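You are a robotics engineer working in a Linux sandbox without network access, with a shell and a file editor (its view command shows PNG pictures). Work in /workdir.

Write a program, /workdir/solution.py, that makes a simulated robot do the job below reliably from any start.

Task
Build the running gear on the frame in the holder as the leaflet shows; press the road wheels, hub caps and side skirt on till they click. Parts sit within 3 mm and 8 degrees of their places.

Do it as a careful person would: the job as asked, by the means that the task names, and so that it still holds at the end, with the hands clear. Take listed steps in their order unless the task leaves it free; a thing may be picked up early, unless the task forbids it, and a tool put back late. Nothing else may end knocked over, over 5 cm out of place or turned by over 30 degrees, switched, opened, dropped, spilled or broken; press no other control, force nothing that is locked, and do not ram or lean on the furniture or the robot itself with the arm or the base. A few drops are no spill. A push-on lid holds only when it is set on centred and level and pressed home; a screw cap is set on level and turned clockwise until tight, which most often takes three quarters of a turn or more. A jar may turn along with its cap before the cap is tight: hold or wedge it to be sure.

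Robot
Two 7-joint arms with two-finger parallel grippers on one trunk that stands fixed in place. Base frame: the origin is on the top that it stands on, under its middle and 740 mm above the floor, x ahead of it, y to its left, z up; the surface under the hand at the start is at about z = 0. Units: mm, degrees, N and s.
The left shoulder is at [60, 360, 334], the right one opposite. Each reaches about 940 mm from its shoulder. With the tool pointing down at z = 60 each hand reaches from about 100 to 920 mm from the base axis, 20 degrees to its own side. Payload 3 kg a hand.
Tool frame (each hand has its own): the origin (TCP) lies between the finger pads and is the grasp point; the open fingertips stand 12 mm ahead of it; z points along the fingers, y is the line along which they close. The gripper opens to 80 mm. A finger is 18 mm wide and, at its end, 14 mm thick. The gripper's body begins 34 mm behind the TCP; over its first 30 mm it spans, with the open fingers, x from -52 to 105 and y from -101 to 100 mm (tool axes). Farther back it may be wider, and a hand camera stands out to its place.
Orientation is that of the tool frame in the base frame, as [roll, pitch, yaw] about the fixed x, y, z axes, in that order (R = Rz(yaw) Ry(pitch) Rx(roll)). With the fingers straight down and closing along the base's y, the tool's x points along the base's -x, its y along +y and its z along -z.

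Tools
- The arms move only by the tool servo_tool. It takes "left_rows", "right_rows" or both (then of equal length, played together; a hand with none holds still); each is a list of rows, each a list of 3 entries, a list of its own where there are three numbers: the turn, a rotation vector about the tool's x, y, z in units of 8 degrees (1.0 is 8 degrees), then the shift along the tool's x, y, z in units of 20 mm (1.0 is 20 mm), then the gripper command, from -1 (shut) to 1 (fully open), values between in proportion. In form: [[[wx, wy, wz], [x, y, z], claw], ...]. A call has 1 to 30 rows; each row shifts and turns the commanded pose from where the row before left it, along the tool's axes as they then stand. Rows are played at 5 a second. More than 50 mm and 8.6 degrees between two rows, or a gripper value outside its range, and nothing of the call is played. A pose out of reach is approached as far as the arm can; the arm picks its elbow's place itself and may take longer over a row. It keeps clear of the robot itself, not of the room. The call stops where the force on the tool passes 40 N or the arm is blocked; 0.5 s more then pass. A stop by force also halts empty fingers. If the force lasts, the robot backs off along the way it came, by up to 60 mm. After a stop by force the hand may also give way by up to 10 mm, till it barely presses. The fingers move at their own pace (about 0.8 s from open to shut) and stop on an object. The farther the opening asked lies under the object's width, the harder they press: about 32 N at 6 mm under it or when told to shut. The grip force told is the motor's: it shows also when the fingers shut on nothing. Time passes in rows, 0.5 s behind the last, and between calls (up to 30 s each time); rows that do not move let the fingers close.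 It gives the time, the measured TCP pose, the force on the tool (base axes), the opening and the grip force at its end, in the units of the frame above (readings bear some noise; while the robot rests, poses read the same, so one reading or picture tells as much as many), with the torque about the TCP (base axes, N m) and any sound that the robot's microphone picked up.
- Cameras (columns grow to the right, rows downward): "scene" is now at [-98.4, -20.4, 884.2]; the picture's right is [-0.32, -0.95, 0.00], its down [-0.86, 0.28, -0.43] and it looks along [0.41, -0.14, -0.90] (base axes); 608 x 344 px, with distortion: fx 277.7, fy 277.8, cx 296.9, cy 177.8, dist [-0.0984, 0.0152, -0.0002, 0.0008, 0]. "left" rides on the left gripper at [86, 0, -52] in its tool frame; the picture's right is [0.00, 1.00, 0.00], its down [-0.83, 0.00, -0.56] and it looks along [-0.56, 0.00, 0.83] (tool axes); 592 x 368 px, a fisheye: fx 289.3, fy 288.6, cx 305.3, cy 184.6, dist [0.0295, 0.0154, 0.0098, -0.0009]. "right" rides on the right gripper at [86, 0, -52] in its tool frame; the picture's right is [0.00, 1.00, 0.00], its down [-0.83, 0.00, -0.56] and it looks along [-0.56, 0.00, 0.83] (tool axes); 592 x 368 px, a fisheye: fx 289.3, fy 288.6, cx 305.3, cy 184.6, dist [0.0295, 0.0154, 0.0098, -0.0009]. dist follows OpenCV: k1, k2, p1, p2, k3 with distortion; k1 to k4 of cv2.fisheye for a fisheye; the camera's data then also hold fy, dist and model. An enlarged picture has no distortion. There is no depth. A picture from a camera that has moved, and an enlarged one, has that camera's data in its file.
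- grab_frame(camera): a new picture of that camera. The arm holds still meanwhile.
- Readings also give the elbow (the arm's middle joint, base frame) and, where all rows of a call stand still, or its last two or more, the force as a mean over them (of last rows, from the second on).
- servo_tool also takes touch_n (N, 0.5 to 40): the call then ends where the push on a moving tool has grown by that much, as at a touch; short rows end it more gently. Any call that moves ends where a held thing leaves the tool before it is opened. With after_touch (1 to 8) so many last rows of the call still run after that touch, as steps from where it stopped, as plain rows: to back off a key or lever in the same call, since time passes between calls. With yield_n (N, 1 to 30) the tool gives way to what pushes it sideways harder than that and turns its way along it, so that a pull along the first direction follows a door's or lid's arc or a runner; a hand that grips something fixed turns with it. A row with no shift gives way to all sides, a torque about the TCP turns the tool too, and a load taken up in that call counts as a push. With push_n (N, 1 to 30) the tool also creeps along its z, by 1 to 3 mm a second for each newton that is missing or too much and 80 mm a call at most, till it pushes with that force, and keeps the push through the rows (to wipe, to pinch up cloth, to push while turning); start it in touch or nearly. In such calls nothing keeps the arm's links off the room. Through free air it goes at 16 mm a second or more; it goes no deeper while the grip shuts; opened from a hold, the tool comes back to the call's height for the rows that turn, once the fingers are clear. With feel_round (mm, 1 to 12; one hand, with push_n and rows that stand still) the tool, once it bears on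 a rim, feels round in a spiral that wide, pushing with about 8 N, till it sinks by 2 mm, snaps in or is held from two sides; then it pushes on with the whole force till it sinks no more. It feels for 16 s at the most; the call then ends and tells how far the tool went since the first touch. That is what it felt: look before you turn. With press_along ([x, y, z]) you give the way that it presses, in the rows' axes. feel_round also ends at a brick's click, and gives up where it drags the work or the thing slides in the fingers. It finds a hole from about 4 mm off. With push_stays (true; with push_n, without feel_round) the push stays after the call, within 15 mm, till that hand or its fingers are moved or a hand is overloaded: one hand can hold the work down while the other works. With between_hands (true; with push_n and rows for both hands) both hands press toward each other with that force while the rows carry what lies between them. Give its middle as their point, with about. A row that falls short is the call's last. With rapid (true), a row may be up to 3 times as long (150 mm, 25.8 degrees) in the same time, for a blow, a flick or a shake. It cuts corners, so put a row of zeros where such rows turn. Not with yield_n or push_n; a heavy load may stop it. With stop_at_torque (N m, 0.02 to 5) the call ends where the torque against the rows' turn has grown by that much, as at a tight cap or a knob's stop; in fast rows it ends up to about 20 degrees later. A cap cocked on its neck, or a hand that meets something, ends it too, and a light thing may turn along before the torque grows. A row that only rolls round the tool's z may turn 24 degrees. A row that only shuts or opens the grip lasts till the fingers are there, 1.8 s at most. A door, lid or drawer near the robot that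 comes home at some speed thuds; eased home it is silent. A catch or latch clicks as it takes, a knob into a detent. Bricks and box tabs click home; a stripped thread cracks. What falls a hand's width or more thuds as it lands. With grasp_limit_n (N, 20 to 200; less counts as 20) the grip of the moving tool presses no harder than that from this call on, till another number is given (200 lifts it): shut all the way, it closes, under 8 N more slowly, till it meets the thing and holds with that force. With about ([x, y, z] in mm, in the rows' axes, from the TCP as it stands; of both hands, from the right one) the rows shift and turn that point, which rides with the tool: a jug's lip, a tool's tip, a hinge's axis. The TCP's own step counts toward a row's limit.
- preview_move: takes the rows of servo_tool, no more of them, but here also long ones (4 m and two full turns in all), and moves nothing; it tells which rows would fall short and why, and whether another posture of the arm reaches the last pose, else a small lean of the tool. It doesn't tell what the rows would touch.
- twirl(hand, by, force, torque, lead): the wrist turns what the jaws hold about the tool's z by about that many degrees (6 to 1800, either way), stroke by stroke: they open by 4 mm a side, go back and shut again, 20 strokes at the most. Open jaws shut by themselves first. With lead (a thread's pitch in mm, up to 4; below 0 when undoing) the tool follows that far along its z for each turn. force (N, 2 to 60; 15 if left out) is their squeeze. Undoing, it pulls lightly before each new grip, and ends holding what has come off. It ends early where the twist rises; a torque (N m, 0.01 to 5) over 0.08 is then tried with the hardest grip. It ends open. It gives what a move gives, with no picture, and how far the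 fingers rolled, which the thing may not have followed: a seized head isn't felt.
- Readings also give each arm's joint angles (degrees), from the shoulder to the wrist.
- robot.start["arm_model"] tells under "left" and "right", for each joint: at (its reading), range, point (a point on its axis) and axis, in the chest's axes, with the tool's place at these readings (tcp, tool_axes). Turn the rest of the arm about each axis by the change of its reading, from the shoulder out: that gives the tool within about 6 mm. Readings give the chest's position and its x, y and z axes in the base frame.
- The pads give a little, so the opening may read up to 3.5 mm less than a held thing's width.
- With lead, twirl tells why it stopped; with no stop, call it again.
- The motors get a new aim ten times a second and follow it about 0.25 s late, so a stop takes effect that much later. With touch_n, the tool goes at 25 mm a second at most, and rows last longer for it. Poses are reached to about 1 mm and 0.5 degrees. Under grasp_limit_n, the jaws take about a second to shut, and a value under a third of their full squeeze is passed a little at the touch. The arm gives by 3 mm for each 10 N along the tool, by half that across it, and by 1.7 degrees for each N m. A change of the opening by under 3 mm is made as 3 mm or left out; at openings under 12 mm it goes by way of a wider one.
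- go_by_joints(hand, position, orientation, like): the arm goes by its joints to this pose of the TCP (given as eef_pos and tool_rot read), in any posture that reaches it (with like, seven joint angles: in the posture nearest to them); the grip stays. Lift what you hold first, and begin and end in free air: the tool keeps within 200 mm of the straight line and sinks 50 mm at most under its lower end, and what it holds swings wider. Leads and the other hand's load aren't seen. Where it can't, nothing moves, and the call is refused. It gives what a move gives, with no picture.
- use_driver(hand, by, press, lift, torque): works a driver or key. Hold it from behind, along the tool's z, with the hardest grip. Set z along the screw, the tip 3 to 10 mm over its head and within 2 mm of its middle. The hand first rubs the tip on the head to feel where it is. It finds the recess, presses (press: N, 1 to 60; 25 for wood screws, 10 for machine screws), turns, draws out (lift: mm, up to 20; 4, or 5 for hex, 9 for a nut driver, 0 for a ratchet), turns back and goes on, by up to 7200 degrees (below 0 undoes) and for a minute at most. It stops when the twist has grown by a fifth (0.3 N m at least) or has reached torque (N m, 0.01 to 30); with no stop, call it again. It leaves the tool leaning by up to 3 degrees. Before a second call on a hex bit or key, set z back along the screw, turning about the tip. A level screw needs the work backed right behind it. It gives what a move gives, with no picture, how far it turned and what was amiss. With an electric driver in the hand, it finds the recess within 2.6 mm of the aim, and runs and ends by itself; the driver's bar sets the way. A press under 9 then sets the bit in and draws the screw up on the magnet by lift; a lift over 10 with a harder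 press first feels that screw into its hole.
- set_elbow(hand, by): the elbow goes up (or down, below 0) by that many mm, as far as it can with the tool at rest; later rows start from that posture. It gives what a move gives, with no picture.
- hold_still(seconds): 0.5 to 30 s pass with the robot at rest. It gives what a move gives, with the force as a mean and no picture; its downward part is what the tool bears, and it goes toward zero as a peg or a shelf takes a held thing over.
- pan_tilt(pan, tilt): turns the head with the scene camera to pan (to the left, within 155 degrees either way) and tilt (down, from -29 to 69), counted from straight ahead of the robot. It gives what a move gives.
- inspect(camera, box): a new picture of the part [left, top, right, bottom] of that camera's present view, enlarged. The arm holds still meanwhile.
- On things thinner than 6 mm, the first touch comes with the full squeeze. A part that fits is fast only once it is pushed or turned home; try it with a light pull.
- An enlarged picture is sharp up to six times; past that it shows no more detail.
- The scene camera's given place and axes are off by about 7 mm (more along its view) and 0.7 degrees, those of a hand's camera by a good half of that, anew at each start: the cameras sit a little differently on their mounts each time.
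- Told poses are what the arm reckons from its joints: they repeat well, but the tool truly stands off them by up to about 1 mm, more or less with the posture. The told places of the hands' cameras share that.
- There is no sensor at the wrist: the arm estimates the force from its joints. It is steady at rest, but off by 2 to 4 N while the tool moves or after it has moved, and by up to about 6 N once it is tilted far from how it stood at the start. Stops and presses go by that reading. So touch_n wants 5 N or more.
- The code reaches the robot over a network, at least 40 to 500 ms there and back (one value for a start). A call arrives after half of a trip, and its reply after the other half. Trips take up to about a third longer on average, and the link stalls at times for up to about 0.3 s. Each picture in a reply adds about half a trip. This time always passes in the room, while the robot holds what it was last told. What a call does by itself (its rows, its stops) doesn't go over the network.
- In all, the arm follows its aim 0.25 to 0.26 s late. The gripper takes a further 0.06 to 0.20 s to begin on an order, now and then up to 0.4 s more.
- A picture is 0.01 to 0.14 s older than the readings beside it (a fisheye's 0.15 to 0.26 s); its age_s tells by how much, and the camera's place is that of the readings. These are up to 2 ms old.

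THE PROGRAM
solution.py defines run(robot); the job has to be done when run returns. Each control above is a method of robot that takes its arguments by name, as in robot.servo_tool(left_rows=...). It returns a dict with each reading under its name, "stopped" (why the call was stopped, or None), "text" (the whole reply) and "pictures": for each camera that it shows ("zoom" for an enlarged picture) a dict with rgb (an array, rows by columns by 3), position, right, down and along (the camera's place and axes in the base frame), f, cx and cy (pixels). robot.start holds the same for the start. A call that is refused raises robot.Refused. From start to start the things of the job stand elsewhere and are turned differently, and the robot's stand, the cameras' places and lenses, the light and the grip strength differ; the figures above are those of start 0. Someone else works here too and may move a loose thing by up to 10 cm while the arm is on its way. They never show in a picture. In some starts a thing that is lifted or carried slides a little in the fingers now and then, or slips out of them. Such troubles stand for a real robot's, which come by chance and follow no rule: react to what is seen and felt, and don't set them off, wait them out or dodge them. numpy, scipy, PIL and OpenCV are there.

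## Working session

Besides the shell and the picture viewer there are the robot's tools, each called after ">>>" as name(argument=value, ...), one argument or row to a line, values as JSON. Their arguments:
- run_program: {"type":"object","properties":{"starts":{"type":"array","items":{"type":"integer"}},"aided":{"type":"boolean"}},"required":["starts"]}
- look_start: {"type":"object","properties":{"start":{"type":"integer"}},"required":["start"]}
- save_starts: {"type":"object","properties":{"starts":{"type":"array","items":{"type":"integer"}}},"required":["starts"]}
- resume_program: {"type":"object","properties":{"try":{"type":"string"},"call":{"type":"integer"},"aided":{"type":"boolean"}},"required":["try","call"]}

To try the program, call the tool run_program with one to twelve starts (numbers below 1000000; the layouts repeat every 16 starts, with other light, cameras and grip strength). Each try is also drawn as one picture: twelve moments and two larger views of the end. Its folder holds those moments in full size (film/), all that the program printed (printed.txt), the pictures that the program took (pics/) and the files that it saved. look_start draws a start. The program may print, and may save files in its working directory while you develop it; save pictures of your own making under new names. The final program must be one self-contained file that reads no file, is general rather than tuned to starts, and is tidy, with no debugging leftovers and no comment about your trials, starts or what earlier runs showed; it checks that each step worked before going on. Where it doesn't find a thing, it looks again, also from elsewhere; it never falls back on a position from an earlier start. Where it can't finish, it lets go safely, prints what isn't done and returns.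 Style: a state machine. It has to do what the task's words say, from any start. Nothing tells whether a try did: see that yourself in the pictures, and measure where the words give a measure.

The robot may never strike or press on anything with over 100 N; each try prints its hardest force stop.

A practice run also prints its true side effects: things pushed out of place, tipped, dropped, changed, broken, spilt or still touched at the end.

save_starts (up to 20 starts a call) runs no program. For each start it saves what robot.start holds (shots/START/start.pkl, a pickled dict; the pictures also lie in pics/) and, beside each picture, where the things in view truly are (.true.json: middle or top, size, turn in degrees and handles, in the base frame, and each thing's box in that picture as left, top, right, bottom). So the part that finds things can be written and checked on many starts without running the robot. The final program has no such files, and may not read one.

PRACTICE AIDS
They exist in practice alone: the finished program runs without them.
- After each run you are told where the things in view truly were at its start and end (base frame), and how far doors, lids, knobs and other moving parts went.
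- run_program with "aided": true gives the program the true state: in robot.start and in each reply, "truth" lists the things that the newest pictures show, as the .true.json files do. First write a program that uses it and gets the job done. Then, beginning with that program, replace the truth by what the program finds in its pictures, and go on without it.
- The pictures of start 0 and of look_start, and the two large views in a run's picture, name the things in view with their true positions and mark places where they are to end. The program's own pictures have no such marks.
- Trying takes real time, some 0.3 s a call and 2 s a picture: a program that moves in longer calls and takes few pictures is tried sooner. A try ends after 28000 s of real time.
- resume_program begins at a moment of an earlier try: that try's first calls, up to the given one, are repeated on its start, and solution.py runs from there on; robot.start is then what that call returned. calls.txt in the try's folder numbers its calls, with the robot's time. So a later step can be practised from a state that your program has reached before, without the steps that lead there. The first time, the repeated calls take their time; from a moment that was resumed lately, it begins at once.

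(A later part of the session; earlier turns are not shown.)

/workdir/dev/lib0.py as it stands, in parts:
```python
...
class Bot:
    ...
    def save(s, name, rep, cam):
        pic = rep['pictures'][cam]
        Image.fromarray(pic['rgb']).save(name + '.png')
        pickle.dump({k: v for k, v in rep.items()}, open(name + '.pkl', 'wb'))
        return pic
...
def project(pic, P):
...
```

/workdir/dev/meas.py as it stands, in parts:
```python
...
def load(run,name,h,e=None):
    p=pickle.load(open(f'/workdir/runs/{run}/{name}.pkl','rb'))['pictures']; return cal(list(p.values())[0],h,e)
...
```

View /workdir/pics/a.png

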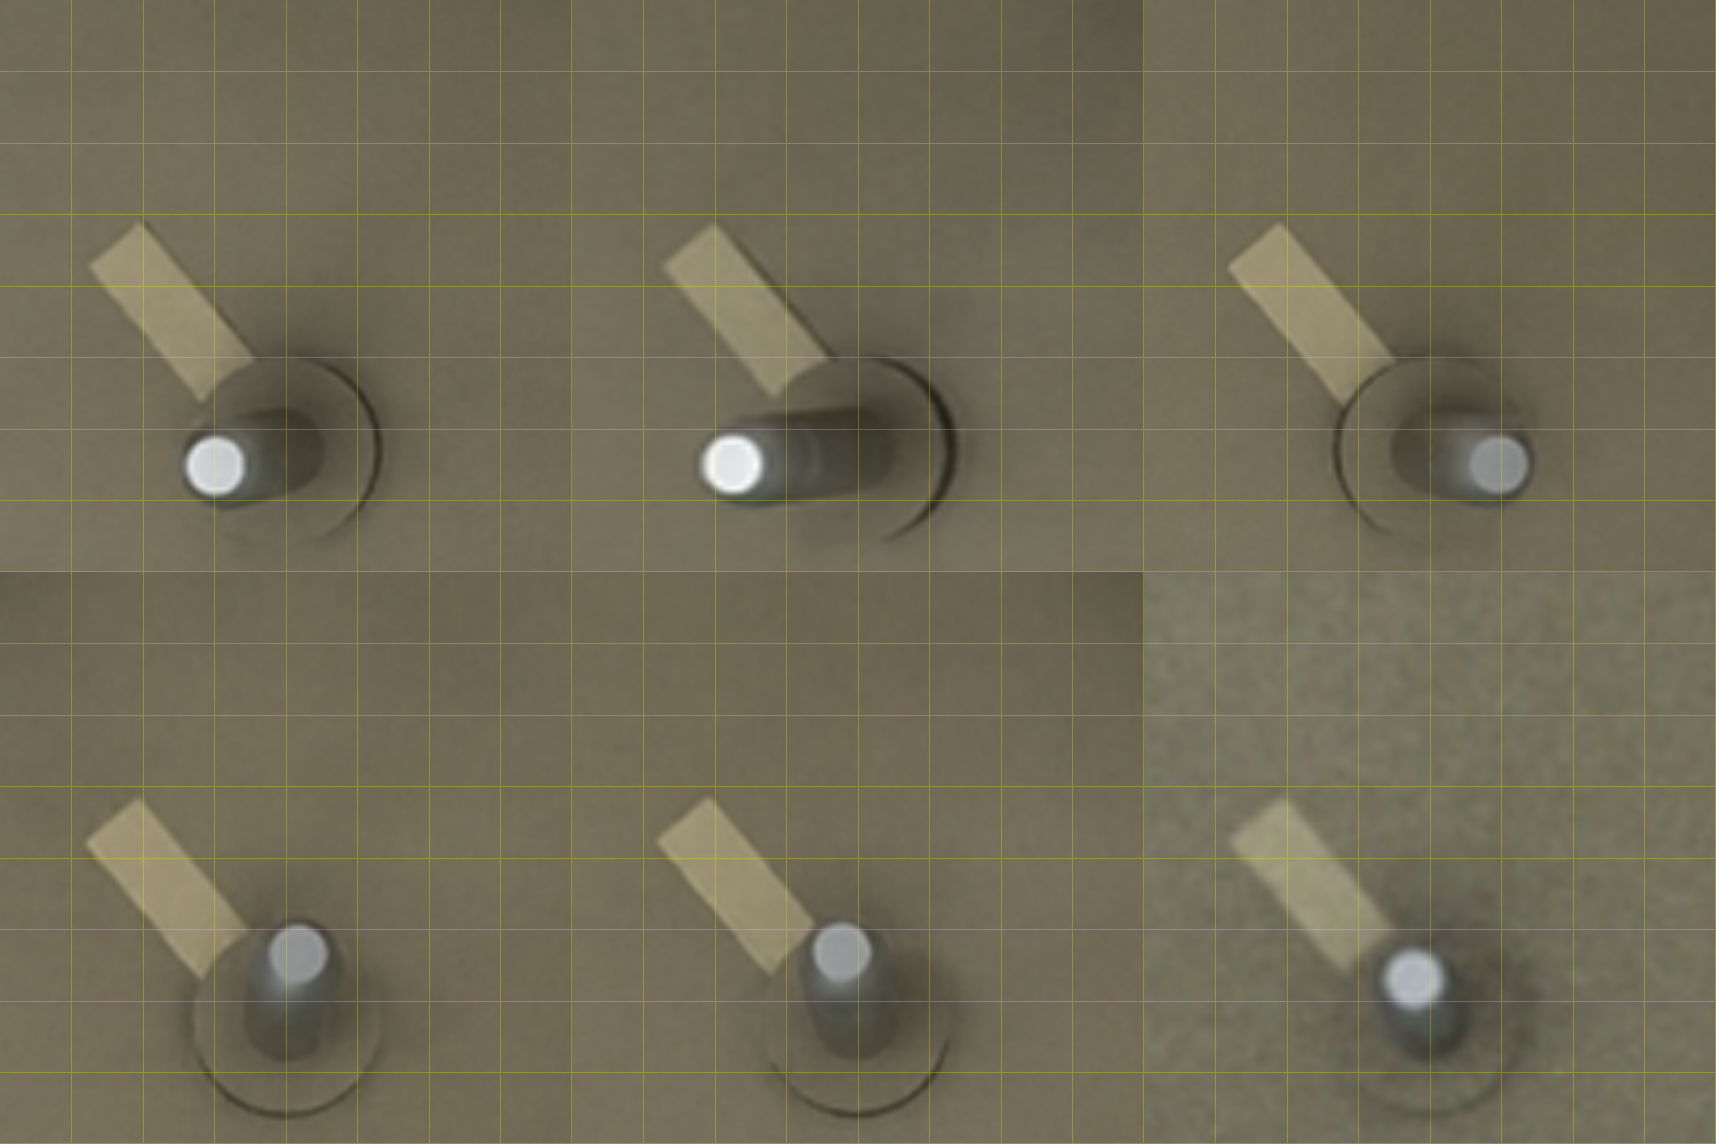

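```bash
cd /workdir; ls runs/009_start1/pics | head -30; cat runs/009_start1/pics/*left.json | head -c 900; echo; head -20 runs/009_start1/calls.txt; cat shots/3/pics/000_scene.true.json | head -c 2500; echo; grep -n "466\|440" runs/009_start1/printed.txt | cut -c1-150
```

```text
000_left.json
000_left.png
000_right.json
000_right.png
000_scene.json
000_scene.png
008_right.json
008_right.png
009_zoom.json
009_zoom.png
013_zoom.json
013_zoom.png
021_right.json
021_right.png
023_zoom.json
023_zoom.png
025_zoom.json
025_zoom.png
035_left.json
035_left.png
036_zoom.json
036_zoom.png
040_zoom.json
040_zoom.png
048_left.json
048_left.png
049_zoom.json
049_zoom.png
052_zoom.json
052_zoom.png
{"position": [392.2, 494.4, 326.3], "right": [-0.0, 1.0, -0.0009], "down": [0.8264, 0.0005, 0.563], "along": [0.563, -0.0007, -0.8264], "f": 289.3, "cx": 305.3, "cy": 184.6, "fy": 288.6, "dist": [0.0295, 0.0154, 0.0098, -0.0009], "model": "fisheye", "age_s": 0.202}{"position": [369.1, 175.8, 96.5], "right": [1.0, -0.0026, 0.0005], "down": [-0.0024, -0.8284, 0.5602], "along": [-0.0011, -0.5602, -0.8284], "f": 289.3, "cx": 305.3, "cy": 184.6, "fy": 288.6, "dist": [0.0295, 0.0154, 0.0098, -0.0009], "model": "fisheye", "age_s": 0.205}{"position": [380.7, 215.3, 108.5], "right": [1.0, -0.003, 0.0021], "down": [-0.0037, -0.8274, 0.5616], "along": [0.0, -0.5616, -0.8274], "f": 289.3, "cx": 305.3, "cy": 184.6, "fy": 288.6, "dist": [0.0295, 0.0154, 0.0098, -0.0009], "model": "fisheye", "age_s": 0.186}{"position": [399.5, 291.6, 108.1], "right": [1.0, 0.003, 0.0047], "down": [-0.0047, 0.0011, 1.0]
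1 2.0 s servo_tool
2 3.5 s servo_tool
3 6.7 s servo_tool
4 7.6 s servo_tool
5 9.1 s servo_tool
6 11.2 s servo_tool
7 11.3 s grab_frame
8 11.6 s inspect
9 14.0 s servo_tool
10 16.1 s servo_tool
11 16.2 s inspect
12 17.8 s servo_tool
13 18.8 s servo_tool
14 20.9 s servo_tool
15 21.8 s servo_tool
16 23.5 s servo_tool
17 25.9 s servo_tool
18 25.9 s grab_frame
19 26.2 s inspect
20 29.8 s servo_tool
{"time_s": 0.0, "things": [{"name": "smooth idler", "centre": [466.0, 369.0, 14.0], "size": [28.0, 28.0, 16.0], "yaw": -82.0, "tilt": 0, "foot_top_z": [6.0, 22.0], "box": [204, 118, 213, 128]}, {"name": "toothed sprocket", "centre": [420.0, -396.0, 14.0], "size": [28.0, 28.0, 16.0], "yaw": -86.0, "tilt": 0, "foot_top_z": [6.0, 22.0], "box": [436, 151, 447, 161]}, {"name": "moulded track", "centre": [130.0, -7.0, 9.0], "size": [317.0, 53.0, 18.0], "yaw": -81.0, "tilt": 0, "foot_top_z": [0.0, 18.0], "box": [256, 222, 368, 245]}, {"name": "big road wheel", "centre": [357.0, 282.0, 14.0], "size": [32.0, 32.0, 16.0], "yaw": -82.0, "tilt": 0, "foot_top_z": [6.0, 22.0], "box": [222, 148, 232, 159]}, {"name": "big road wheel", "centre": [436.0, 293.0, 14.0], "size": [32.0, 32.0, 16.0], "yaw": -82.0, "tilt": 0, "foot_top_z": [6.0, 22.0], "box": [223, 126, 234, 138]}, {"name": "big road wheel", "centre": [515.0, 303.0, 14.0], "size": [32.0, 32.0, 16.0], "yaw": -82.0, "tilt": 0, "foot_top_z": [6.0, 22.0], "box": [225, 107, 235, 117]}, {"name": "big road wheel", "centre": [295.0, -332.0, 14.0], "size": [32.0, 32.0, 16.0], "yaw": -86.0, "tilt": 0, "foot_top_z": [6.0, 22.0], "box": [418, 184, 430, 196]}, {"name": "big road wheel", "centre": [375.0, -327.0, 14.0], "size": [32.0, 32.0, 16.0], "yaw": -86.0, "tilt": 0, "foot_top_z": [6.0, 22.0], "box": [415, 161, 426, 172]}, {"name": "big road wheel",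 "centre": [455.0, -322.0, 14.0], "size": [32.0, 32.0, 16.0], "yaw": -86.0, "tilt": 0, "foot_top_z": [6.0, 22.0], "box": [412, 139, 424, 150]}, {"name": "hub cap", "centre": [387.0, 359.0, 11.0], "size": [15.0, 15.0, 11.0], "yaw": -82.0, "tilt": 0, "foot_top_z": [6.0, 17.0]}, {"name": "hub cap", "centre": [340.0, -401.0, 11.0], "size": [15.0, 15.0, 11.0], "yaw": -86.0, "tilt": 0, "foot_top_z": [6.0, 17.0], "box": [442, 177, 448, 182]}, {"name": "side skirt", "centre": [284.0, 13.0, 6.0], "size": [236.0, 34.0, 9.0], "yaw": -84.0, "tilt": 0, "foot_top_z": [2.0, 11.0], "box": [271, 178, 349, 190]}, {"name": "leaflet", "centre": [644.0, -17.0, 133.0], "size": [420.0, 193.0, 265.0], "yaw": -89.0, "tilt": 0, "foot_top_z": [0.0, 265.0], "box": [263, 14, 410, 119]}, {"name": "blue kitting tray", "centre": [431.0, 328.0, 7.0], "size": [170.0, 270.0, 11.0], "yaw": -82.0, "tilt": 0, "foot_top_z": [2.0, 13.0], "box": [188, 99, 246, 171]}, {"name": "track side frame", "centre": [380.0, -10.0, 25.0], "size": [330.0, 74.0, 34.0], "yaw": -90.0, "tilt": 0, "foot_top_z": [8.0, 42.0], "box": [266
73: l [466.   15.   20.1] 0 -> [0.2 0.1 2.5] [-0.  -0.2 -0.1] F [1.9, 0.0, 7.6] M [0.13, -0.1, 0.03] gap 79.5 t 139.4 q [ 43  31  -2 128   3  20  38] 
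74: l [466.  15.  60.] 0 -> [-1.2  1.2 -2.8] [ 0.  -0.  -0.2] F [1.4, 1.2, 0.7] M [-0.09, 0.16, 0.01] gap 79.8 t 140.2 q [ 44  26  -3 130   3  24  38]
75: l [440.  15. 130.] 0 -> [-0.5  0.4 -0.3] [-0.  -0.1 -0.2] F [2.4, 0.0, 1.3] M [0.08, 0.17, -0.1] gap 79.8 t 141.3 q [ 46  14  -3 135   1  31  42] 
```

```bash
cd /workdir; python - <<'E'
import pickle,numpy as np,cv2,json
exec(open('dev/lib0.py').read())
np.set_printoptions(suppress=True,precision=2,linewidth=200)
for s in range(16):
    T=json.load(open(f'shots/{s}/pics/000_scene.true.json'))
    T=T if isinstance(T,list) else T.get('things',T)
    o=[]
    for t in T:
        if any(k in t['name'] for k in('frame','skirt','moulded','leaflet','tray')): o.append(f"{t['name'].split()[-1]} {[int(v) for v in t['centre'][:2]]} {t['yaw']:.0f}")
    print(s,'; '.join(o))
E
```

```text
0 track [244, -63] 88; skirt [487, -78] -83; leaflet [643, -85] -89; frame [380, -110] -90; tray [380, -435] -76
1 track [184, 42] 93; skirt [501, 15] 98; leaflet [650, 10] -91; frame [380, -10] -90; tray [385, 295] -86; tray [421, -330] -85
2 track [132, -104] -97; skirt [465, -63] -82; leaflet [648, -59] -92; frame [380, -60] -90; tray [347, 254] -112; tray [473, -402] -87
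3 track [130, -7] -81; skirt [284, 13] -84; leaflet [644, -17] -89; tray [431, 328] -82; frame [380, -10] -90
4 track [199, -12] 113; skirt [497, 62] -95; leaflet [648, -10] -90; frame [380, -10] -90; tray [292, 297] -70; tray [446, -360] -96
5 track [231, -29] -76; skirt [464, -3] -84; leaflet [644, -6] -91; tray [403, 354] -92; frame [380, -10] -90
6 track [202, 4] 90; skirt [510, -26] -92; leaflet [648, -10] -90; tray [426, 339] -74; frame [380, -10] -90
7 track [238, -9] 104; skirt [484, 39] -83; leaflet [639, -16] -90; frame [380, 40] -90; tray [492, 367] -99
8 track [233, 3] -92; skirt [478, 73] -94; leaflet [642, -16] -92; frame [380, -10] -90; tray [304, 333] -83
9 track [230, -55] -92; skirt [495, 37] 88; leaflet [650, -41] -90; frame [380, -10] -90; tray [332, 313] -69
10 track [120, 72] 85; skirt [427, -96] 104; leaflet [597, -30] -92; tray [391, 327] -100; frame [330, -10] -90
11 track [191, 50] -88; skirt [488, -75] -93; leaflet [639, 7] -92; tray [358, 336] -85; frame [380, -10] -90
12 track [266, 112] -90; skirt [502, 18] -85; leaflet [649, 83] -89; frame [380, 90] -90; tray [358, 418] -94; tray [366, -264] -105
13 track [202, -10] 112; skirt [487, 88] 96; leaflet [648, 40] -90; frame [380, 40] -90; tray [494, 380] -97
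14 track [202, 44] -63; skirt [481, 11] -98; leaflet [647, 53] -91; frame [380, -10] -90; tray [328, 324] -97
15 track [211, 15] -63; skirt [503, 11] -93; leaflet [645, 36] -91; tray [349, 401] -88; frame [380, 40] -90
```

```bash
cd /workdir; cat > dev/col.py <<'E'
import pickle,numpy as np,cv2,json
exec(open('dev/lib0.py').read())
np.set_printoptions(suppress=True,precision=2,linewidth=220)
def col(pic,P):
    uv=project(pic,np.array(P,float)).astype(np.float32)
    H,W=pic['rgb'].shape[:2]
    ok=(uv[:,0]>2)&(uv[:,0]<W-3)&(uv[:,1]>2)&(uv[:,1]<H-3)
    if ok.sum()<1: return np.full(3,np.nan)
    c=cv2.remap(pic['rgb'],uv[None,ok,0],uv[None,ok,1],cv2.INTER_LINEAR)[0].astype(float)
    return np.median(c,0)
def ab(c): return np.log(np.array([c[0]/c[1],c[2]/c[1],c.mean()]))
for s in range(16):
    T=json.load(open(f'shots/{s}/pics/000_scene.true.json'))['things']
    st=pickle.load(open(f'shots/{s}/start.pkl','rb')); pic=st['pictures']['scene']
    g=lambda n:[np.array(t['centre']) for t in T if n in t['name']]
    f=g('frame')[0]
    plate=col(pic,[[f[0]+dx,f[1]+dy,14] for dx in(-10,0,10,15) for dy in range(-100,100,7)])
    tr=g('tray')[0]; tray=col(pic,[[tr[0]+dx,tr[1]+dy,6] for dx in range(-60,60,9) for dy in range(-50,50,9)])
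    mat=col(pic,[[f[0]+dx,f[1]+dy,2] for dx in (-80,-70,70,80) for dy in range(-200,200,9)])
    wood=col(pic,[[f[0]+dx,f[1]+dy,2] for dx in (-200,-190,-230) for dy in range(-200,200,9)])
    lf=g('leaflet')[0]; white=col(pic,[[lf[0]-96+.53*z,lf[1]+dy,z] for z in (15,25,35) for dy in range(-150,150,9)])
    p=ab(plate)
    print(s,plate,p,'tray',ab(tray)-p,'mat',ab(mat)-p,'wood',ab(wood)-p,'white',ab(white)-p)
E
python dev/col.py
```

```text
0 [77. 74. 64.] [ 0.04 -0.15  4.27] tray [-0.56  0.84 -0.05] mat [-0.39  0.06 -0.14] wood [ 0.11 -0.05  0.39] white [-0.04  0.14  0.56]
1 [113. 106.  88.] [ 0.06 -0.19  4.63] tray [-0.5   0.8   0.15] mat [-0.43  0.05 -0.13] wood [0.09 0.   0.14] white [-0.05  0.16  0.68]
2 [80. 76. 60.] [ 0.05 -0.24  4.28] tray [-0.51  0.83  0.17] mat [-0.4   0.06 -0.14] wood [ 0.12 -0.05  0.29] white [-0.04  0.17  0.73]
3 [90. 80. 65.] [ 0.12 -0.21  4.36] tray [-0.5   0.83  0.1 ] mat [-0.43  0.04 -0.14] wood [ 0.12 -0.03  0.25] white [-0.06  0.16  0.66]
4 [81.  77.5 64.5] [ 0.04 -0.18  4.31] tray [-0.46  0.8   0.16] mat [-0.42  0.04 -0.17] wood [ 0.11 -0.02  0.25] white [-0.04  0.16  0.69]
5 [79. 76. 63.] [ 0.04 -0.19  4.29] tray [-0.53  0.84  0.08] mat [-0.42  0.06 -0.15] wood [ 0.09 -0.05  0.35] white [-0.06  0.16  0.67]
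6 [90.  88.  70.5] [ 0.02 -0.22  4.42] tray [-0.51  0.83  0.07] mat [-0.43  0.05 -0.13] wood [0.11 0.   0.18] white [-0.05  0.16  0.7 ]
7 [78. 70. 55.] [ 0.11 -0.24  4.21] tray [-0.54  0.86  0.13] mat [-0.41  0.06 -0.2 ] wood [ 0.11 -0.03  0.37] white [-0.06  0.16  0.65]
8 [76. 78. 66.] [-0.03 -0.17  4.3 ] tray [-0.46  0.8   0.23] mat [-0.43  0.04 -0.14] wood [ 0.12 -0.03  0.34] white [-0.04  0.16  0.67]
9 [97. 89. 68.] [ 0.09 -0.27  4.44] tray [-0.46  0.82  0.13] mat [-0.41  0.06 -0.15] wood [ 0.11 -0.04  0.33] white [-0.05  0.16  0.61]
10 [87. 80. 65.] [ 0.08 -0.21  4.35] tray [-0.5   0.84  0.08] mat [-0.42  0.03 -0.13] wood [0.07 0.   0.22] white [-0.05  0.15  0.67]
11 [94.  87.5 70. ] [ 0.07 -0.22  4.43] tray [-0.48  0.82  0.17] mat [-0.4   0.07 -0.14] wood [ 0.1  -0.01  0.17] white [-0.05  0.18  0.74]
12 [91. 83. 64.] [ 0.09 -0.26  4.37] tray [-0.47  0.84  0.19] mat [-0.4   0.05 -0.19] wood [ 0.11 -0.04  0.42] white [-0.05  0.15  0.61]
13 [91. 84. 66.] [ 0.08 -0.24  4.39] tray [-0.5   0.81  0.1 ] mat [-0.42  0.05 -0.15] wood [ 0.1  -0.04  0.31] white [-0.06  0.16  0.63]
14 [86. 82. 68.] [ 0.05 -0.19  4.37] tray [-0.49  0.82  0.15] mat [-0.41  0.04 -0.16] wood [ 0.11 -0.06  0.32] white [-0.04  0.16  0.7 ]
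15 [86. 73. 55.] [ 0.16 -0.28  4.27] tray [-0.48  0.86  0.01] mat [-0.44  0.04 -0.18] wood [ 0.09 -0.02  0.31] white [-0.06  0.18  0.66]
```

```bash
mkdir -p /workdir/dev/src; cd /workdir/dev; cat > src/a_geometry.py <<'E'
"""Builds the running gear of a model tank on the side frame in its holder.

The order is the leaflet's: road wheels, idler and sprocket, hub caps, track, side skirt.
Units are mm, degrees and N. A pose is (x, y, z, yaw, pitch, roll) in the base frame.
A part's origin is the middle of its underside. The frame's origin lies on the table under
its middle, with y toward its front and x toward its posts.
"""
from dataclasses import dataclass
from typing import Callable

import cv2
import numpy as np
from scipy.spatial.transform import Rotation


# ------------------------------------------------------------------ geometry

def pose(x=0.0, y=0.0, z=0.0, yaw=0.0, pitch=0.0, roll=0.0):
    return np.array([x, y, z, yaw, pitch, roll], float)


def rotation(at):
    return Rotation.from_euler('ZYX', at[3:], degrees=True).as_matrix()


def wrapped(angle, period=360.0):
    return (angle + period / 2) % period - period / 2


def pose_of(position, matrix, near_yaw):
    yaw, pitch, roll = Rotation.from_matrix(matrix).as_euler('ZYX', degrees=True)
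    return pose(*position, near_yaw + wrapped(yaw - near_yaw), pitch, roll)


def to_base(at, points):
    return np.asarray(points, float) @ rotation(at).T + at[:3]


def to_local(at, points):
    return (np.asarray(points, float) - at[:3]) @ rotation(at)


def composed(first, second):
    """The base pose of what stands at `second` as seen from `first`."""
    matrix = rotation(first) @ rotation(second)
    return pose_of(to_base(first, second[:3]), matrix, first[3] + second[3])


def inverted(at):
    return pose_of(to_local(at, np.zeros(3)), rotation(at).T, -at[3])


def at_height(at, z):
    return pose(at[0], at[1], z, *at[3:])


def apart(first, second):
    return float(np.hypot(first[0] - second[0], first[1] - second[1]))


# A contour is an array of rows (x, y, nx, ny): points with their outward normals.

def circle(radius, centre=(0, 0), count=48, between=(0, 360)):
    angles = np.radians(between[0] + (np.arange(count) + 0.5) / count * (between[1] - between[0]))
    normals = np.column_stack([np.cos(angles), np.sin(angles)])
    return np.hstack([centre + radius * normals, normals])


def segment(start, end, spacing):
    """A straight side; its outside lies to the right of the way from start to end."""
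    start, way = np.asarray(start, float), np.subtract(end, start)
    length = np.hypot(*way)
    count = max(2, round(length / spacing))
    points = start + (np.arange(count)[:, None] + 0.5) / count * way
    return np.hstack([points, np.tile([way[1] / length, -way[0] / length], (count, 1))])


def rectangle(half_x, half_y, spacing):
    corners = [(half_x, -half_y), (half_x, half_y), (-half_x, half_y), (-half_x, -half_y)]
    return np.vstack([segment(corners[i - 1], corners[i], spacing) for i in range(4)])


def belt(pulleys, spacing):
    """The taut loop round circles (x, y, radius) that are listed anticlockwise."""
    headings = []
    for (x0, y0, r0), (x1, y1, r1) in zip(pulleys, pulleys[1:] + pulleys[:1]):
        spread = np.arccos((r0 - r1) / np.hypot(x1 - x0, y1 - y0))
        headings.append(np.arctan2(y1 - y0, x1 - x0) - spread)
    pieces = []
    for i, (x, y, radius) in enumerate(pulleys):
        wrap = (headings[i] - headings[i - 1]) % (2 * np.pi)
        between = np.degrees([headings[i - 1], headings[i - 1] + wrap])
        pieces.append(circle(radius, (x, y), max(1, round(2 * wrap * radius / spacing)), between))
        normal = np.array([np.cos(headings[i]), np.sin(headings[i])])
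        x1, y1, r1 = pulleys[(i + 1) % len(pulleys)]
        pieces.append(segment((x, y) + radius * normal, (x1, y1) + r1 * normal, spacing))
    return np.vstack(pieces)


def hollow(contour):
    return contour * [1, 1, -1, -1]


def grown(contour, by):
    return np.hstack([contour[:, :2] + by * contour[:, 2:], contour[:, 2:]])


def raised(contour, z):
    return np.column_stack([contour[:, :2], np.broadcast_to(z, len(contour))])
E
cat > src/b_vision.py <<'E'


# ------------------------------------------------------------------ pictures

# Shades are (log R/G, log B/G, width), with the frame's plate balanced to PLATE_SHADE.
PLATE_SHADE = np.array([0.05, -0.15])
SHADES = {
    'tan': (0.06, -0.24, 0.10),
    'olive': (-0.22, -0.38, 0.17),
    'steel': (-0.03, 0.05, 0.14),
    'blue': (-0.40, 0.62, 0.25),
    'red': (1.00, -0.05, 0.50),
}


class View:
    """A picture with its camera, corrected by that camera's mount error and colour cast."""

    def __init__(self, picture, mount=np.zeros(6), cast=np.zeros(2)):
        self.picture, self.cast, self.channels = picture, cast, {}
        self.colour = cv2.GaussianBlur(picture['rgb'].astype(np.float32), (0, 0), 0.6)
        self.size = np.array(self.colour.shape[1::-1])
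        self.focal = np.array([picture['f'], picture.get('fy', picture['f'])])
        self.centre = np.array([picture['cx'], picture['cy']])
        self.remount(mount)

    def remount(self, mount):
        axes = np.array([self.picture[name] for name in ('right', 'down', 'along')], float)
        self.origin = self.picture['position'] + mount[:3] @ axes
        self.axes = rotation(mount) @ axes

    def project(self, points):
        """Pixels of base points; those behind the lens land far outside the picture."""
        x, y, z = np.moveaxis((points - self.origin) @ self.axes.T, -1, 0)
        lens = self.picture.get('dist')
        if self.picture.get('model') == 'fisheye':
            radius = np.hypot(x, y) + 1e-9
            angle = np.minimum(np.arctan2(radius, z), 1.5)
            gain = angle * np.polyval([*lens[::-1], 1], angle ** 2) / radius
            u, v = x * gain, y * gain
        else:
            u, v = x / np.maximum(z, 1e-3), y / np.maximum(z, 1e-3)
            if lens is not None:
                k1, k2, p1, p2, k3 = lens
                square = np.minimum(u * u + v * v, 3.0)
                gain = np.polyval([k3, k2, k1, 1], square)
                u, v = (u * gain + 2 * p1 * u * v + p2 * (square + 2 * u * u),
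                        v * gain + 2 * p2 * u * v + p1 * (square + 2 * v * v))
        return np.stack([u, v], -1) * self.focal + self.centre

    def shows(self, pixels, margin=4):
        return ((pixels > margin) & (pixels < self.size - 1 - margin)).all(-1)

    def shade(self):
        logs = np.log(cv2.GaussianBlur(self.colour, (0, 0), 0.8) + 6)
        return logs[..., [0, 2]] - logs[..., [1]] - self.cast.astype(np.float32)

    def channel(self, name):
        """An image that drops by about 1 where one leaves a region of that name."""
        if name not in self.channels:
            if name in SHADES:
                *middle, width = SHADES[name]
                image = np.exp(-0.5 * ((self.shade() - middle) ** 2).sum(-1) / width ** 2)
            else:
                image = np.log(self.colour.mean(-1) + 6) / (0.35 if name == 'light' else -0.35)
            self.channels[name] = image.astype(np.float32)
        return self.channels[name]

    @staticmethod
    def sample(image, pixels):
        pixels = np.clip(pixels, -1e4, 1e4).astype(np.float32)
        return cv2.remap(image, pixels, None, cv2.INTER_LINEAR, borderMode=cv2.BORDER_REPLICATE)

    def plan(self, name, area, z, step):
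        """A channel as seen from straight above over area (x0, x1, y0, y1) at height z."""
        x, y = np.meshgrid(np.arange(*area[:2], step), np.arange(*area[2:], step), indexing='ij')
        pixels = self.project(np.stack([x, y, np.full(x.shape, z)], -1))
        return self.sample(self.channel(name), pixels), self.shows(pixels), np.stack([x, y], -1)


@dataclass
class Edge:
    """A level contour of a part, swept along a convex profile of (outward, height) corners."""
    channel: str
    contour: np.ndarray
    profile: tuple

    def seen_from(self, eye):
        """The points of the contour's silhouette, in the part's frame."""
        out, z = np.array(self.profile, float).T
        toward = ((eye[:2] - self.contour[:, :2]) * self.contour[:, 2:]).sum(1)
        corner = np.argmax((out - toward[:, None]) / np.maximum(eye[2] - z, 1), axis=1)
        return raised(grown(self.contour, out[corner, None]), z[corner])


class Tracing:
    """Where a picture shows one edge of a part that is taken to stand at a given pose."""

    def __init__(self, view, edge, at):
        points = edge.seen_from(to_local(at, view.origin))
        shown = view.shows(view.project(to_base(at, points)))
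        self.view, self.channel, self.points = view, edge.channel, points[shown]
        outward = raised(edge.contour[shown, 2:], 0.0)
        pixels = self.pixels(at)
        across = view.project(to_base(at, self.points + 0.1 * outward)) - pixels
        along = view.project(to_base(at, self.points + 0.1 * np.cross(outward, [0, 0, 1]))) - pixels
        self.along = along / np.linalg.norm(along, axis=1, keepdims=True)
        normals = self.along[:, ::-1] * [1, -1]
        self.normals = normals * np.sign((normals * across).sum(1, keepdims=True))
        self.scale = view.focal[0] / np.linalg.norm(to_base(at, self.points) - view.origin, axis=1)

    def pixels(self, at):
        return self.view.project(to_base(at, self.points))

    def contrast(self, pixels, span):
        """How much the channel drops across the edge at each of the pixels, from 0 to 1."""
        image, step = self.view.channel(self.channel), (self.normals * span[:, None])[:, None]
        drop = self.view.sample(image, pixels - step) - self.view.sample(image, pixels + step)
        return np.clip(drop, 0, 1)

    def follow(self, at, reach):
        """Finds the sharpest fitting edge within reach (mm) of each point."""
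        start, limit = self.pixels(at), np.maximum(reach * self.scale, 1.6)
        offsets = np.arange(-np.ceil(limit.max()) - 1.5, np.ceil(limit.max()) + 1.6, 0.5)
        line = start[:, None] + offsets[:, None] * self.normals[:, None]
        colours = sum(self.view.sample(self.view.colour, line + side * self.along[:, None])
                      for side in (-1, 0, 1))
        slope = np.linalg.norm(colours[:, 2:] - colours[:, :-2], axis=-1)
        before, here, after = slope[:, :-2], slope[:, 1:-1], slope[:, 2:]
        offsets, line = offsets[2:-2], line[:, 2:-2]
        contrast = self.contrast(line, np.clip(0.3 * self.scale, 1.7, 3.0))
        nearness = np.clip(1.5 - np.abs(offsets) / limit[:, None], 0, 1)
        worth = (here >= before) & (here > after) & (nearness > 0.5)
        worth = worth * contrast * nearness * np.sqrt(here)
        best = np.arange(len(start)), worth.argmax(1)
        bend = np.minimum(before - 2 * here + after, -1e-6)[best]
        offset = offsets[best[1]] + 0.25 * np.clip((before - after)[best] / bend, -1, 1)
        self.targets = start + offset[:, None] * self.normals
        self.trust = (worth[best] > 0) * np.clip(4 * contrast[best] - 0.6, 0, 1)

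    def misfit(self, at):
        """The distance of each point from its edge, in units of the expected error."""
        miss = ((self.pixels(at) - self.targets) * self.normals).sum(1)
        return miss / np.hypot(0.35, 0.12 * self.scale)


def tracings(views, edges, at):
    every = (Tracing(view, edge, at) for view in views for edge in edges)
    return [tracing for tracing in every if len(tracing.points)]


def best_shift(view, edges, at, span, step):
    """The pose within span (mm) of `at`, at its height and turn, where the edges fit best."""
    ticks = np.arange(-span, span + step / 2, step)
    shifts = np.stack(np.meshgrid(ticks, ticks, [0.0]), -1).reshape(-1, 3)
    score = np.zeros(len(shifts))
    for tracing in tracings([view], edges, at):
        pixels = view.project(to_base(at, tracing.points)[:, None] + shifts)
        score += tracing.contrast(pixels, np.maximum(0.7 * step * tracing.scale, 1.5)).sum(0)
    return at + pose(*shifts[np.argmax(score - 1e-3 * np.linalg.norm(shifts, axis=1))])


def adjust(views, edges, start, prior, spread, reaches, arrange=lambda values: values):
    """Fits values, which `arrange` turns into a pose, so that the edges meet the pictures.

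    Returns the values, the share of the points in view that lie on an edge, and their count.
    """
    values, free = np.array(start, float), np.flatnonzero(spread)
    weight = 1 / np.square(np.asarray(spread, float)[free])
    for reach in reaches:
        at = arrange(values)
        traced = tracings(views, edges, at)
        if not traced:
            return values, 0.0, 0
        for tracing in traced:
            tracing.follow(at, reach)

        def misfits(trial):
            trial_at = arrange(trial)
            return np.concatenate([tracing.misfit(trial_at) for tracing in traced])

        misfit, trust = misfits(values), np.concatenate([tracing.trust for tracing in traced])
        nudges = 0.01 * np.eye(len(values))[free]
        slopes = np.column_stack([(misfits(values + nudge) - misfit) / 0.01 for nudge in nudges])
        change = np.zeros(len(free))
        for tolerance in np.geomspace(max(5 * reach, 2.5), 2.5, 6):
            say = trust / (1 + ((misfit + slopes @ change) / tolerance) ** 2) ** 2
            weighted = slopes.T * say * min(1, 30 / len(say))
            pull = weighted @ misfit + weight * (values - prior)[free]
            change = -np.linalg.solve(weighted @ slopes + np.diag(weight), pull)
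        values[free] += change
    arrange(values)
    return values, float(np.mean(trust * (np.abs(misfit + slopes @ change) < 2.5))), len(trust)
E
cat > dv.py <<'E'
# offline helpers
import pickle, json, glob, os, sys, time
from PIL import Image, ImageDraw
for f in sorted(glob.glob('/workdir/dev/src/[a-d]_*.py')): exec(compile(open(f).read(), f, 'exec'))
np.set_printoptions(suppress=True, precision=2, linewidth=200)
def pk(path):
    return list(pickle.load(open(path,'rb'))['pictures'].values())[0]
def draw(view, edges, at, scale=1, box=None, reach=.5):
    im = cv2.resize(view.picture['rgb'], None, fx=scale, fy=scale, interpolation=cv2.INTER_CUBIC)
    allp=[]
    for t in tracings([view], edges, at):
        t.follow(at, reach); m=t.misfit(at)
        for p, tr, mm in zip(t.pixels(at), t.trust, m):
            q=(p+.5)*scale-.5; allp.append(q)
            cv2.circle(im, (int(round(q[0]*16)), int(round(q[1]*16))), 20, (0,255,0) if tr>.5 and abs(mm)<2.5 else (255,0,0), -1, cv2.LINE_AA, 4)
    if box and allp:
        c=(np.min(allp,0)+np.max(allp,0))/2
        im=cv2.getRectSubPix(im,(box,box),(float(round(c[0])),float(round(c[1]))))
    return im
def sheet(ims, cols, name='a', labels=None, rot=True):
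    h=max(i.shape[0] for i in ims); w=max(i.shape[1] for i in ims)
    M=np.zeros(((len(ims)+cols-1)//cols*h, cols*w, 3), np.uint8)
    for k,i in enumerate(ims):
        if i.ndim==2: i=np.dstack([i]*3)
        i=np.ascontiguousarray(i[::-1,::-1] if rot else i)
        if labels: cv2.putText(i,labels[k],(3,14),cv2.FONT_HERSHEY_SIMPLEX,.45,(255,255,0),1,cv2.LINE_AA)
        M[k//cols*h:k//cols*h+i.shape[0], k%cols*w:k%cols*w+i.shape[1]]=i
    Image.fromarray(M).save(f'/workdir/pics/{name}.png')
E
cat > t1.py <<'E'
exec(open('/workdir/dev/dv.py').read())
WP=[(-11.5,y) for y in (-100,-60,-20,20,60,100)]
def mark(px,py,ang,L,w):
    d=np.array([np.cos(np.radians(ang)),np.sin(np.radians(ang))]); n=np.array([-d[1],d[0]]); p=np.array([px,py])
    return np.vstack([segment(p+8.5*d-w*n,p+(L-1)*d-w*n,2),segment(p+L*d-(w-1)*n,p+L*d+(w-1)*n,.7),segment(p+(L-1)*d+w*n,p+8.5*d+w*n,2)])
TIPS=[(x,y,26.2) for x,y in WP]+[(.5,139,37.2),(.5,-139,37.2),(28.5,85,42),(28.5,-85,42)]
def model(g):
    E=[Edge('light',np.vstack([mark(x,y,g[0],g[1],g[2]) for x,y in WP]),((0,g[3]),)),
       Edge('light',rectangle(g[4],g[5],8)+[g[7],0,0,0],((0,g[6]),))]
    return E+[Edge('steel',circle(1.75,(x,y),8),((0,z),)) for x,y,z in TIPS[:0]]+[Edge('light',circle(g[8],(x,y),8),((0,z),)) for x,y,z in TIPS]
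g=np.array([39.7,18.7,2.3,14.1,37,165,14,0,1.75])
R5='/workdir/runs/005_start4/'
import meas
views=[View(meas.load('005_start4',f'z{k}','right' if k<12 else 'left',meas.E[k])) for k in range(19)]
at=pose(380,-10,0)
at,s,n=adjust(views,model(g)[2:],at,at,[3,3,3,1,1,1],(1,.5,.3)); print(at,s,n)
for it in range(3):
    E=model(g); T=[]
    for v in views:
        for i,e in enumerate(E):
            pts=e.seen_from(to_local(at,v.origin)); sh=v.shows(v.project(to_base(at,pts)))
            t=Tracing(v,e,at)
            if len(t.points): t.follow(at,.7); T.append((t,i,sh))
    def f(g):
        E=model(g); r=[]
        for t,i,sh in T:
            t.points=E[i].seen_from(to_local(at,t.view.origin))[sh]; r.append(t.misfit(at)*t.trust)
        return np.concatenate(r)
    from scipy.optimize import least_squares
    r=least_squares(f,g,loss='cauchy',diff_step=1e-4,x_scale=1); g=r.x; print(g,np.median(abs(r.fun)))
sheet([draw(views[k],model(g),at) for k in (1,5,9,10,12,16)],3)
E
python t1.py
```

```text
[380.01  -9.9   -0.08   0.04  -0.02   0.01] 0.8010124564170837 1017Traceback (most recent call last):
  File "/workdir/dev/t1.py", line 30, in <module>
    r=least_squares(f,g,loss='cauchy',diff_step=1e-4,x_scale=1); g=r.x; print(g,np.median(abs(r.fun)))
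    return func(*args, **kwargs)
    result = trf(vector_fun.fun, vector_fun.jac, x0, f0, J0, lb, ub, ftol, xtol,
                 gtol, max_nfev, x_scale, loss_function, tr_solver,
                 tr_options.copy(), verbose, callback=callback_wrapped)
    return trf_no_bounds(
        fun, jac, x0, f0, J0, ftol, xtol, gtol, max_nfev, x_scale,
        loss_function, tr_solver, tr_options, verbose, callback=callback)
    f_new = fun(x_new)
    self._update_fun()
    ~~~~~~~~~~~~~~~~^^
    self.f = self.fun_wrapped(xp_copy(self.x))
             ~~~~~~~~~~~~~~~~^^^^^^^^^^^^^^^^^
    return np.atleast_1d(self.fun(x))
                         ~~~~~~~~^^^
    return self.f(x, *self.args, **self.kwargs)
           ~~~~~~^^^^^^^^^^^^^^^^^^^^^^^^^^^^^^
  File "/workdir/dev/t1.py", line 27, in f
    t.points=E[i].seen_from(to_local(at,t.view.origin))[sh]; r.append(t.misfit(at)*t.trust)
             ~~~~~~~~~~~~~~~~~~~~~~~~~~~~~~~~~~~~~~~~~~^^^^
IndexError: boolean index did not match indexed array along axis 0; size of axis is 90 but size of corresponding boolean axis is 84
```

View /workdir/pics/a.png

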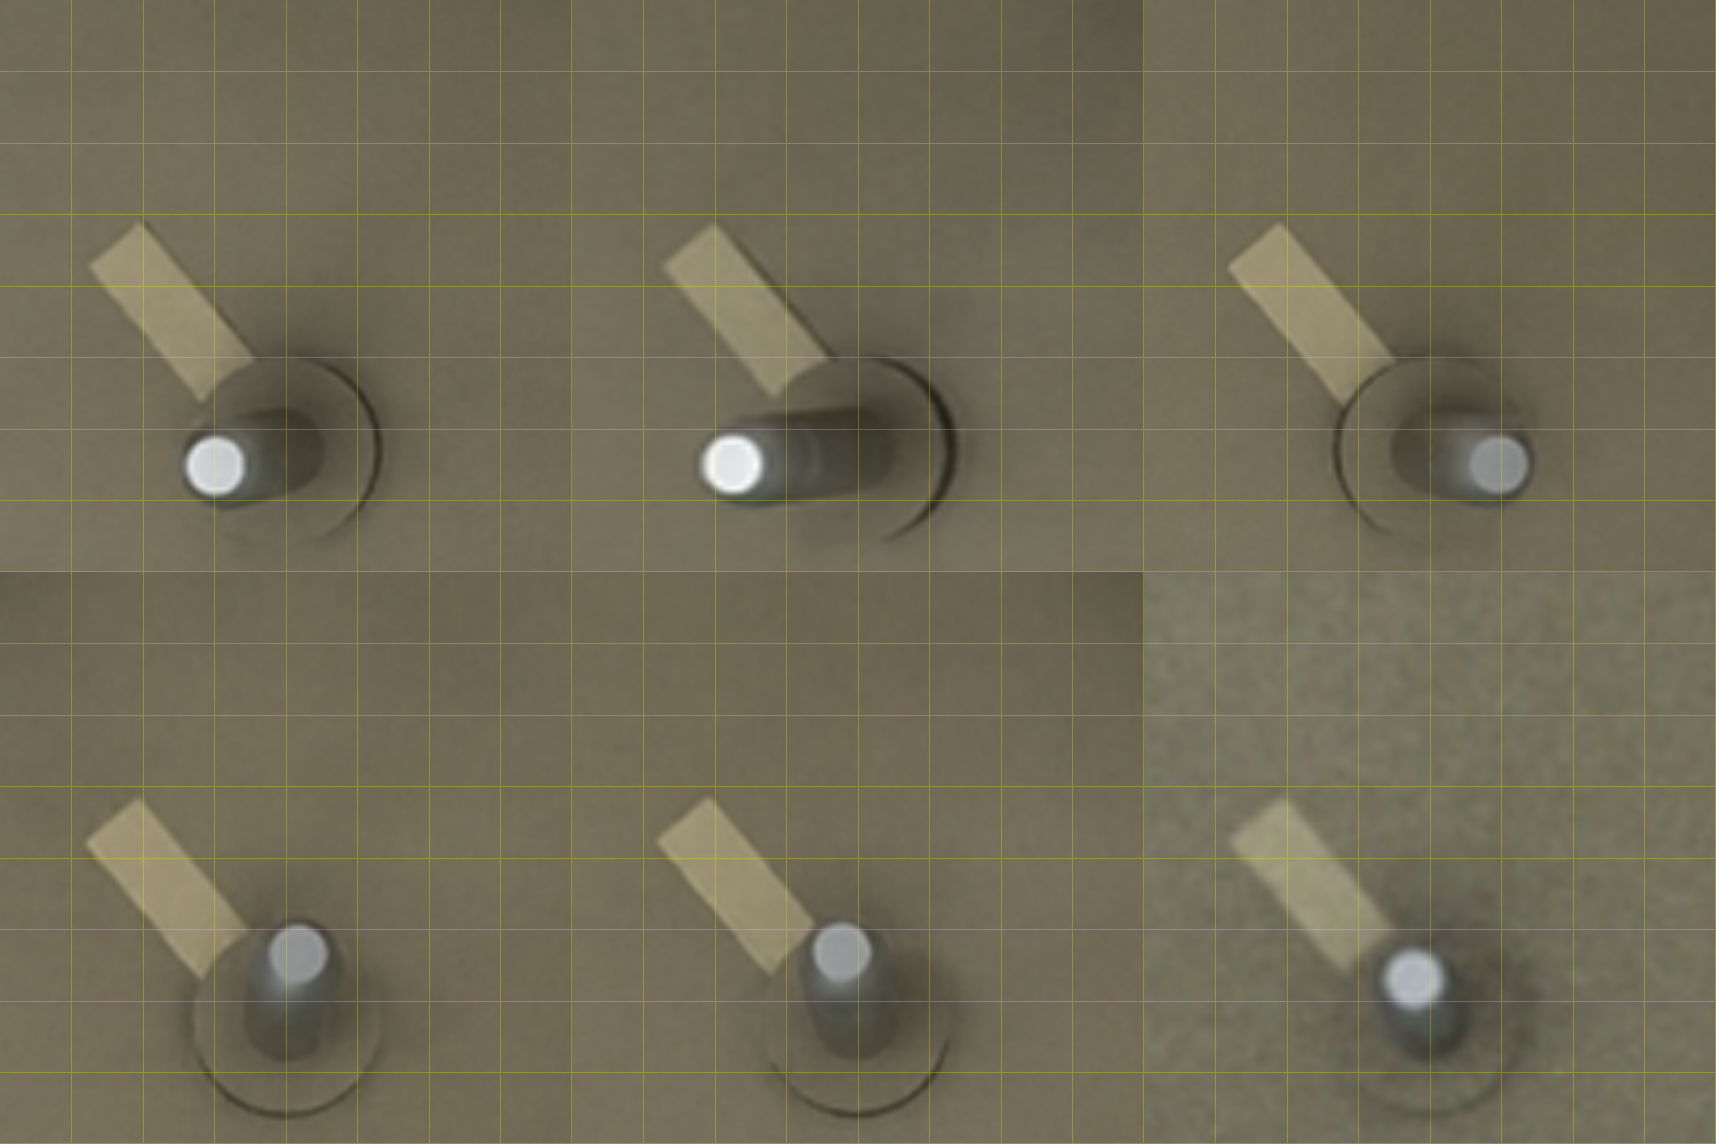

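```bash
cd /workdir/dev; python - <<'E'
s=open('t1.py').read()
s=s.replace("p+(L-1)*d-w*n,2)","p+(L-1)*d-w*n,(L-9.5)/4)").replace("p+L*d+(w-1)*n,.7)","p+L*d+(w-1)*n,(2*w-2)/4)").replace("p+8.5*d+w*n,2)","p+8.5*d+w*n,(L-9.5)/4)").replace("rectangle(g[4],g[5],8)","rectangle(g[4],g[5],8.2)")
open('t1.py','w').write(s)
E
python t1.py
```

```text
[380.01  -9.9   -0.08   0.04  -0.02   0.01] 0.8010124564170837 1017
[ 40.26  18.9    2.44  13.59  36.9  164.79  13.09  -0.43   1.81] 0.24236627715119236
[ 40.29  18.9    2.45  13.59  36.83 164.8   12.9   -0.56   1.81] 0.3330720942410128
[ 40.29  18.9    2.45  13.59  36.84 164.8   12.9   -0.56   1.81] 0.32873278918293836
```

```bash
cd /workdir/dev; cat > src/c_parts.py <<'E'


# ------------------------------------------------------------------ the kit

WHEEL_PINS = [(-11, y) for y in (-100, -60, -20, 20, 60, 100)]
IDLER_PIN, SPROCKET_PIN = (1, 139), (1, -139)
POSTS = [(29, 85), (29, -85)]
PLATE_TOP, WHEEL_PIN_TOP, END_PIN_TOP, POST_TOP = 13.0, 26.2, 37.2, 42.0


@dataclass(eq=False)
class Kind:
    """The shape and looks of a thing. Its stencil names a channel and the distances from
    the outline at which that channel is high and low."""
    name: str
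    outline: np.ndarray
    height: float
    stencil: tuple
    edges: list
    is_round: bool = False

    @property
    def width(self):
        return np.ptp(self.outline[:, 0])

    @property
    def length(self):
        return np.ptp(self.outline[:, 1])


def flat(channel, contour, z):
    return Edge(channel, contour, ((0, z),))


def swing_arm(pin):
    """The light arm that is moulded on the frame beside a road wheel's pin."""
    corners = to_base(pose(*pin, yaw=40.3), [(8.5, -2.45, 0), (18.9, -2.45, 0), (18.9, 2.45, 0),
                                             (8.5, 2.45, 0)])[:, :2]
    return np.vstack([segment(corners[i], corners[i + 1], 2)[:-1 if i == 0 else None] for i in range(3)])


PLATE = rectangle(36.9, 164.8, 8)
FRAME = Kind('frame', PLATE, PLATE_TOP, ('tan', (-25, -15, -5), (5, 10, 18)), [
    flat('light', PLATE, PLATE_TOP),
    flat('light', np.vstack([swing_arm(pin) for pin in WHEEL_PINS]), 13.6),
    flat('light', np.vstack([circle(1.8, pin, 6) for pin in WHEEL_PINS]), WHEEL_PIN_TOP),
    flat('light', np.vstack([circle(1.8, pin, 6) for pin in (IDLER_PIN, SPROCKET_PIN)]), END_PIN_TOP),
])
E
cat > t2.py <<'E'
exec(open('/workdir/dev/dv.py').read())
def cast_of(view,frame):
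    P=to_base(frame,raised(grown(PLATE,-8),PLATE_TOP)); px=view.project(P); px=px[view.shows(px)]
    return view.cast+np.median(view.sample(view.shade(),px[None])[0],0)-PLATE_SHADE
def calib(pics,guess):
    views=[View(p) for p in pics]
    at=best_shift(views[0],FRAME.edges[:1],guess,30,3)
    def arrange(v):
        for w in views: w.remount(v[6:])
        return v[:6]
    prior=np.r_[at,np.zeros(6)]; spread=[30,30,.5,3,0,0,.8,.8,6,.4,.4,.4]
    v,s,n=adjust(views[:1],FRAME.edges[:2],prior,prior,spread,(6,4,2,1),arrange)
    v,s,n=adjust(views,FRAME.edges,v,prior,spread,(3,2,1,.5,.5),arrange)
    return v,s,n,[cast_of(w,v[:6]) for w in views],views
if __name__=='__main__':
  CAL={}
  R='/workdir/runs/'
  ims=[]
  for key,run,names in [((4,'right'),'005_start4',['v11','v9','v10']),((4,'left'),'005_start4',['v14','v12','v13']),((1,'right'),'009_start1',['sp_hov','w6_hov']),((1,'left'),'009_start1',['tr_look','id_hov','w1_hov']),((17,'right'),'009_start17',['sp_hov','w6_hov']),((17,'left'),'009_start17',['tr_look','id_hov','w1_hov'])]:
    t0=time.time()
    v,s,n,c,views=calib([pk(R+run+'/'+n+'.pkl') for n in names],pose(388,-2))
    print(key,v,round(s,2),n,np.array(c).ravel(),round(time.time()-t0,1)); CAL[key]=(v,np.mean(c,0))
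    ims.append(draw(views[-1],FRAME.edges,v[:6]))
  pickle.dump(CAL,open('cal.pkl','wb')); sheet(ims,3)
E
python t2.py
```

```text
(4, 'right') [378.45  -7.87   0.09   0.1    0.     0.     0.    -0.13  11.14  -0.27  -0.66  -0.19] 0.92 498 [ 0.01 -0.03  0.01 -0.03  0.01 -0.04] 0.2
(4, 'left') [377.57  -9.14  -0.06  -0.07   0.     0.     0.     0.09  -7.59   0.43  -0.25   0.52] 0.93 624 [-0.02 -0.03 -0.02 -0.02 -0.02 -0.03] 0.2
(1, 'right') [374.48  -5.9    0.03   0.18   0.     0.    -0.    -0.04   3.92  -0.34  -0.18  -0.04] 0.5 228 [ 0.   -0.01  0.01 -0.03] 0.1
(1, 'left') [379.22 -11.04  -0.09   0.35   0.     0.    -0.16   0.48   2.9    0.27  -0.04   0.48] 0.55 466 [ 0.02 -0.04  0.01 -0.03  0.02 -0.03] 0.1
(17, 'right') [382.03  -7.1    0.01  -0.37   0.     0.    -0.01  -0.02   1.7   -0.24   0.03  -0.01] 0.53 234 [ 0.02 -0.04  0.03 -0.07] 0.1
(17, 'left') [374.42 -15.51   0.11  -0.15   0.     0.     0.24  -0.55  -1.57   0.18  -0.59   0.21] 0.54 463 [ 0.   -0.06 -0.   -0.05 -0.   -0.05] 0.1
```

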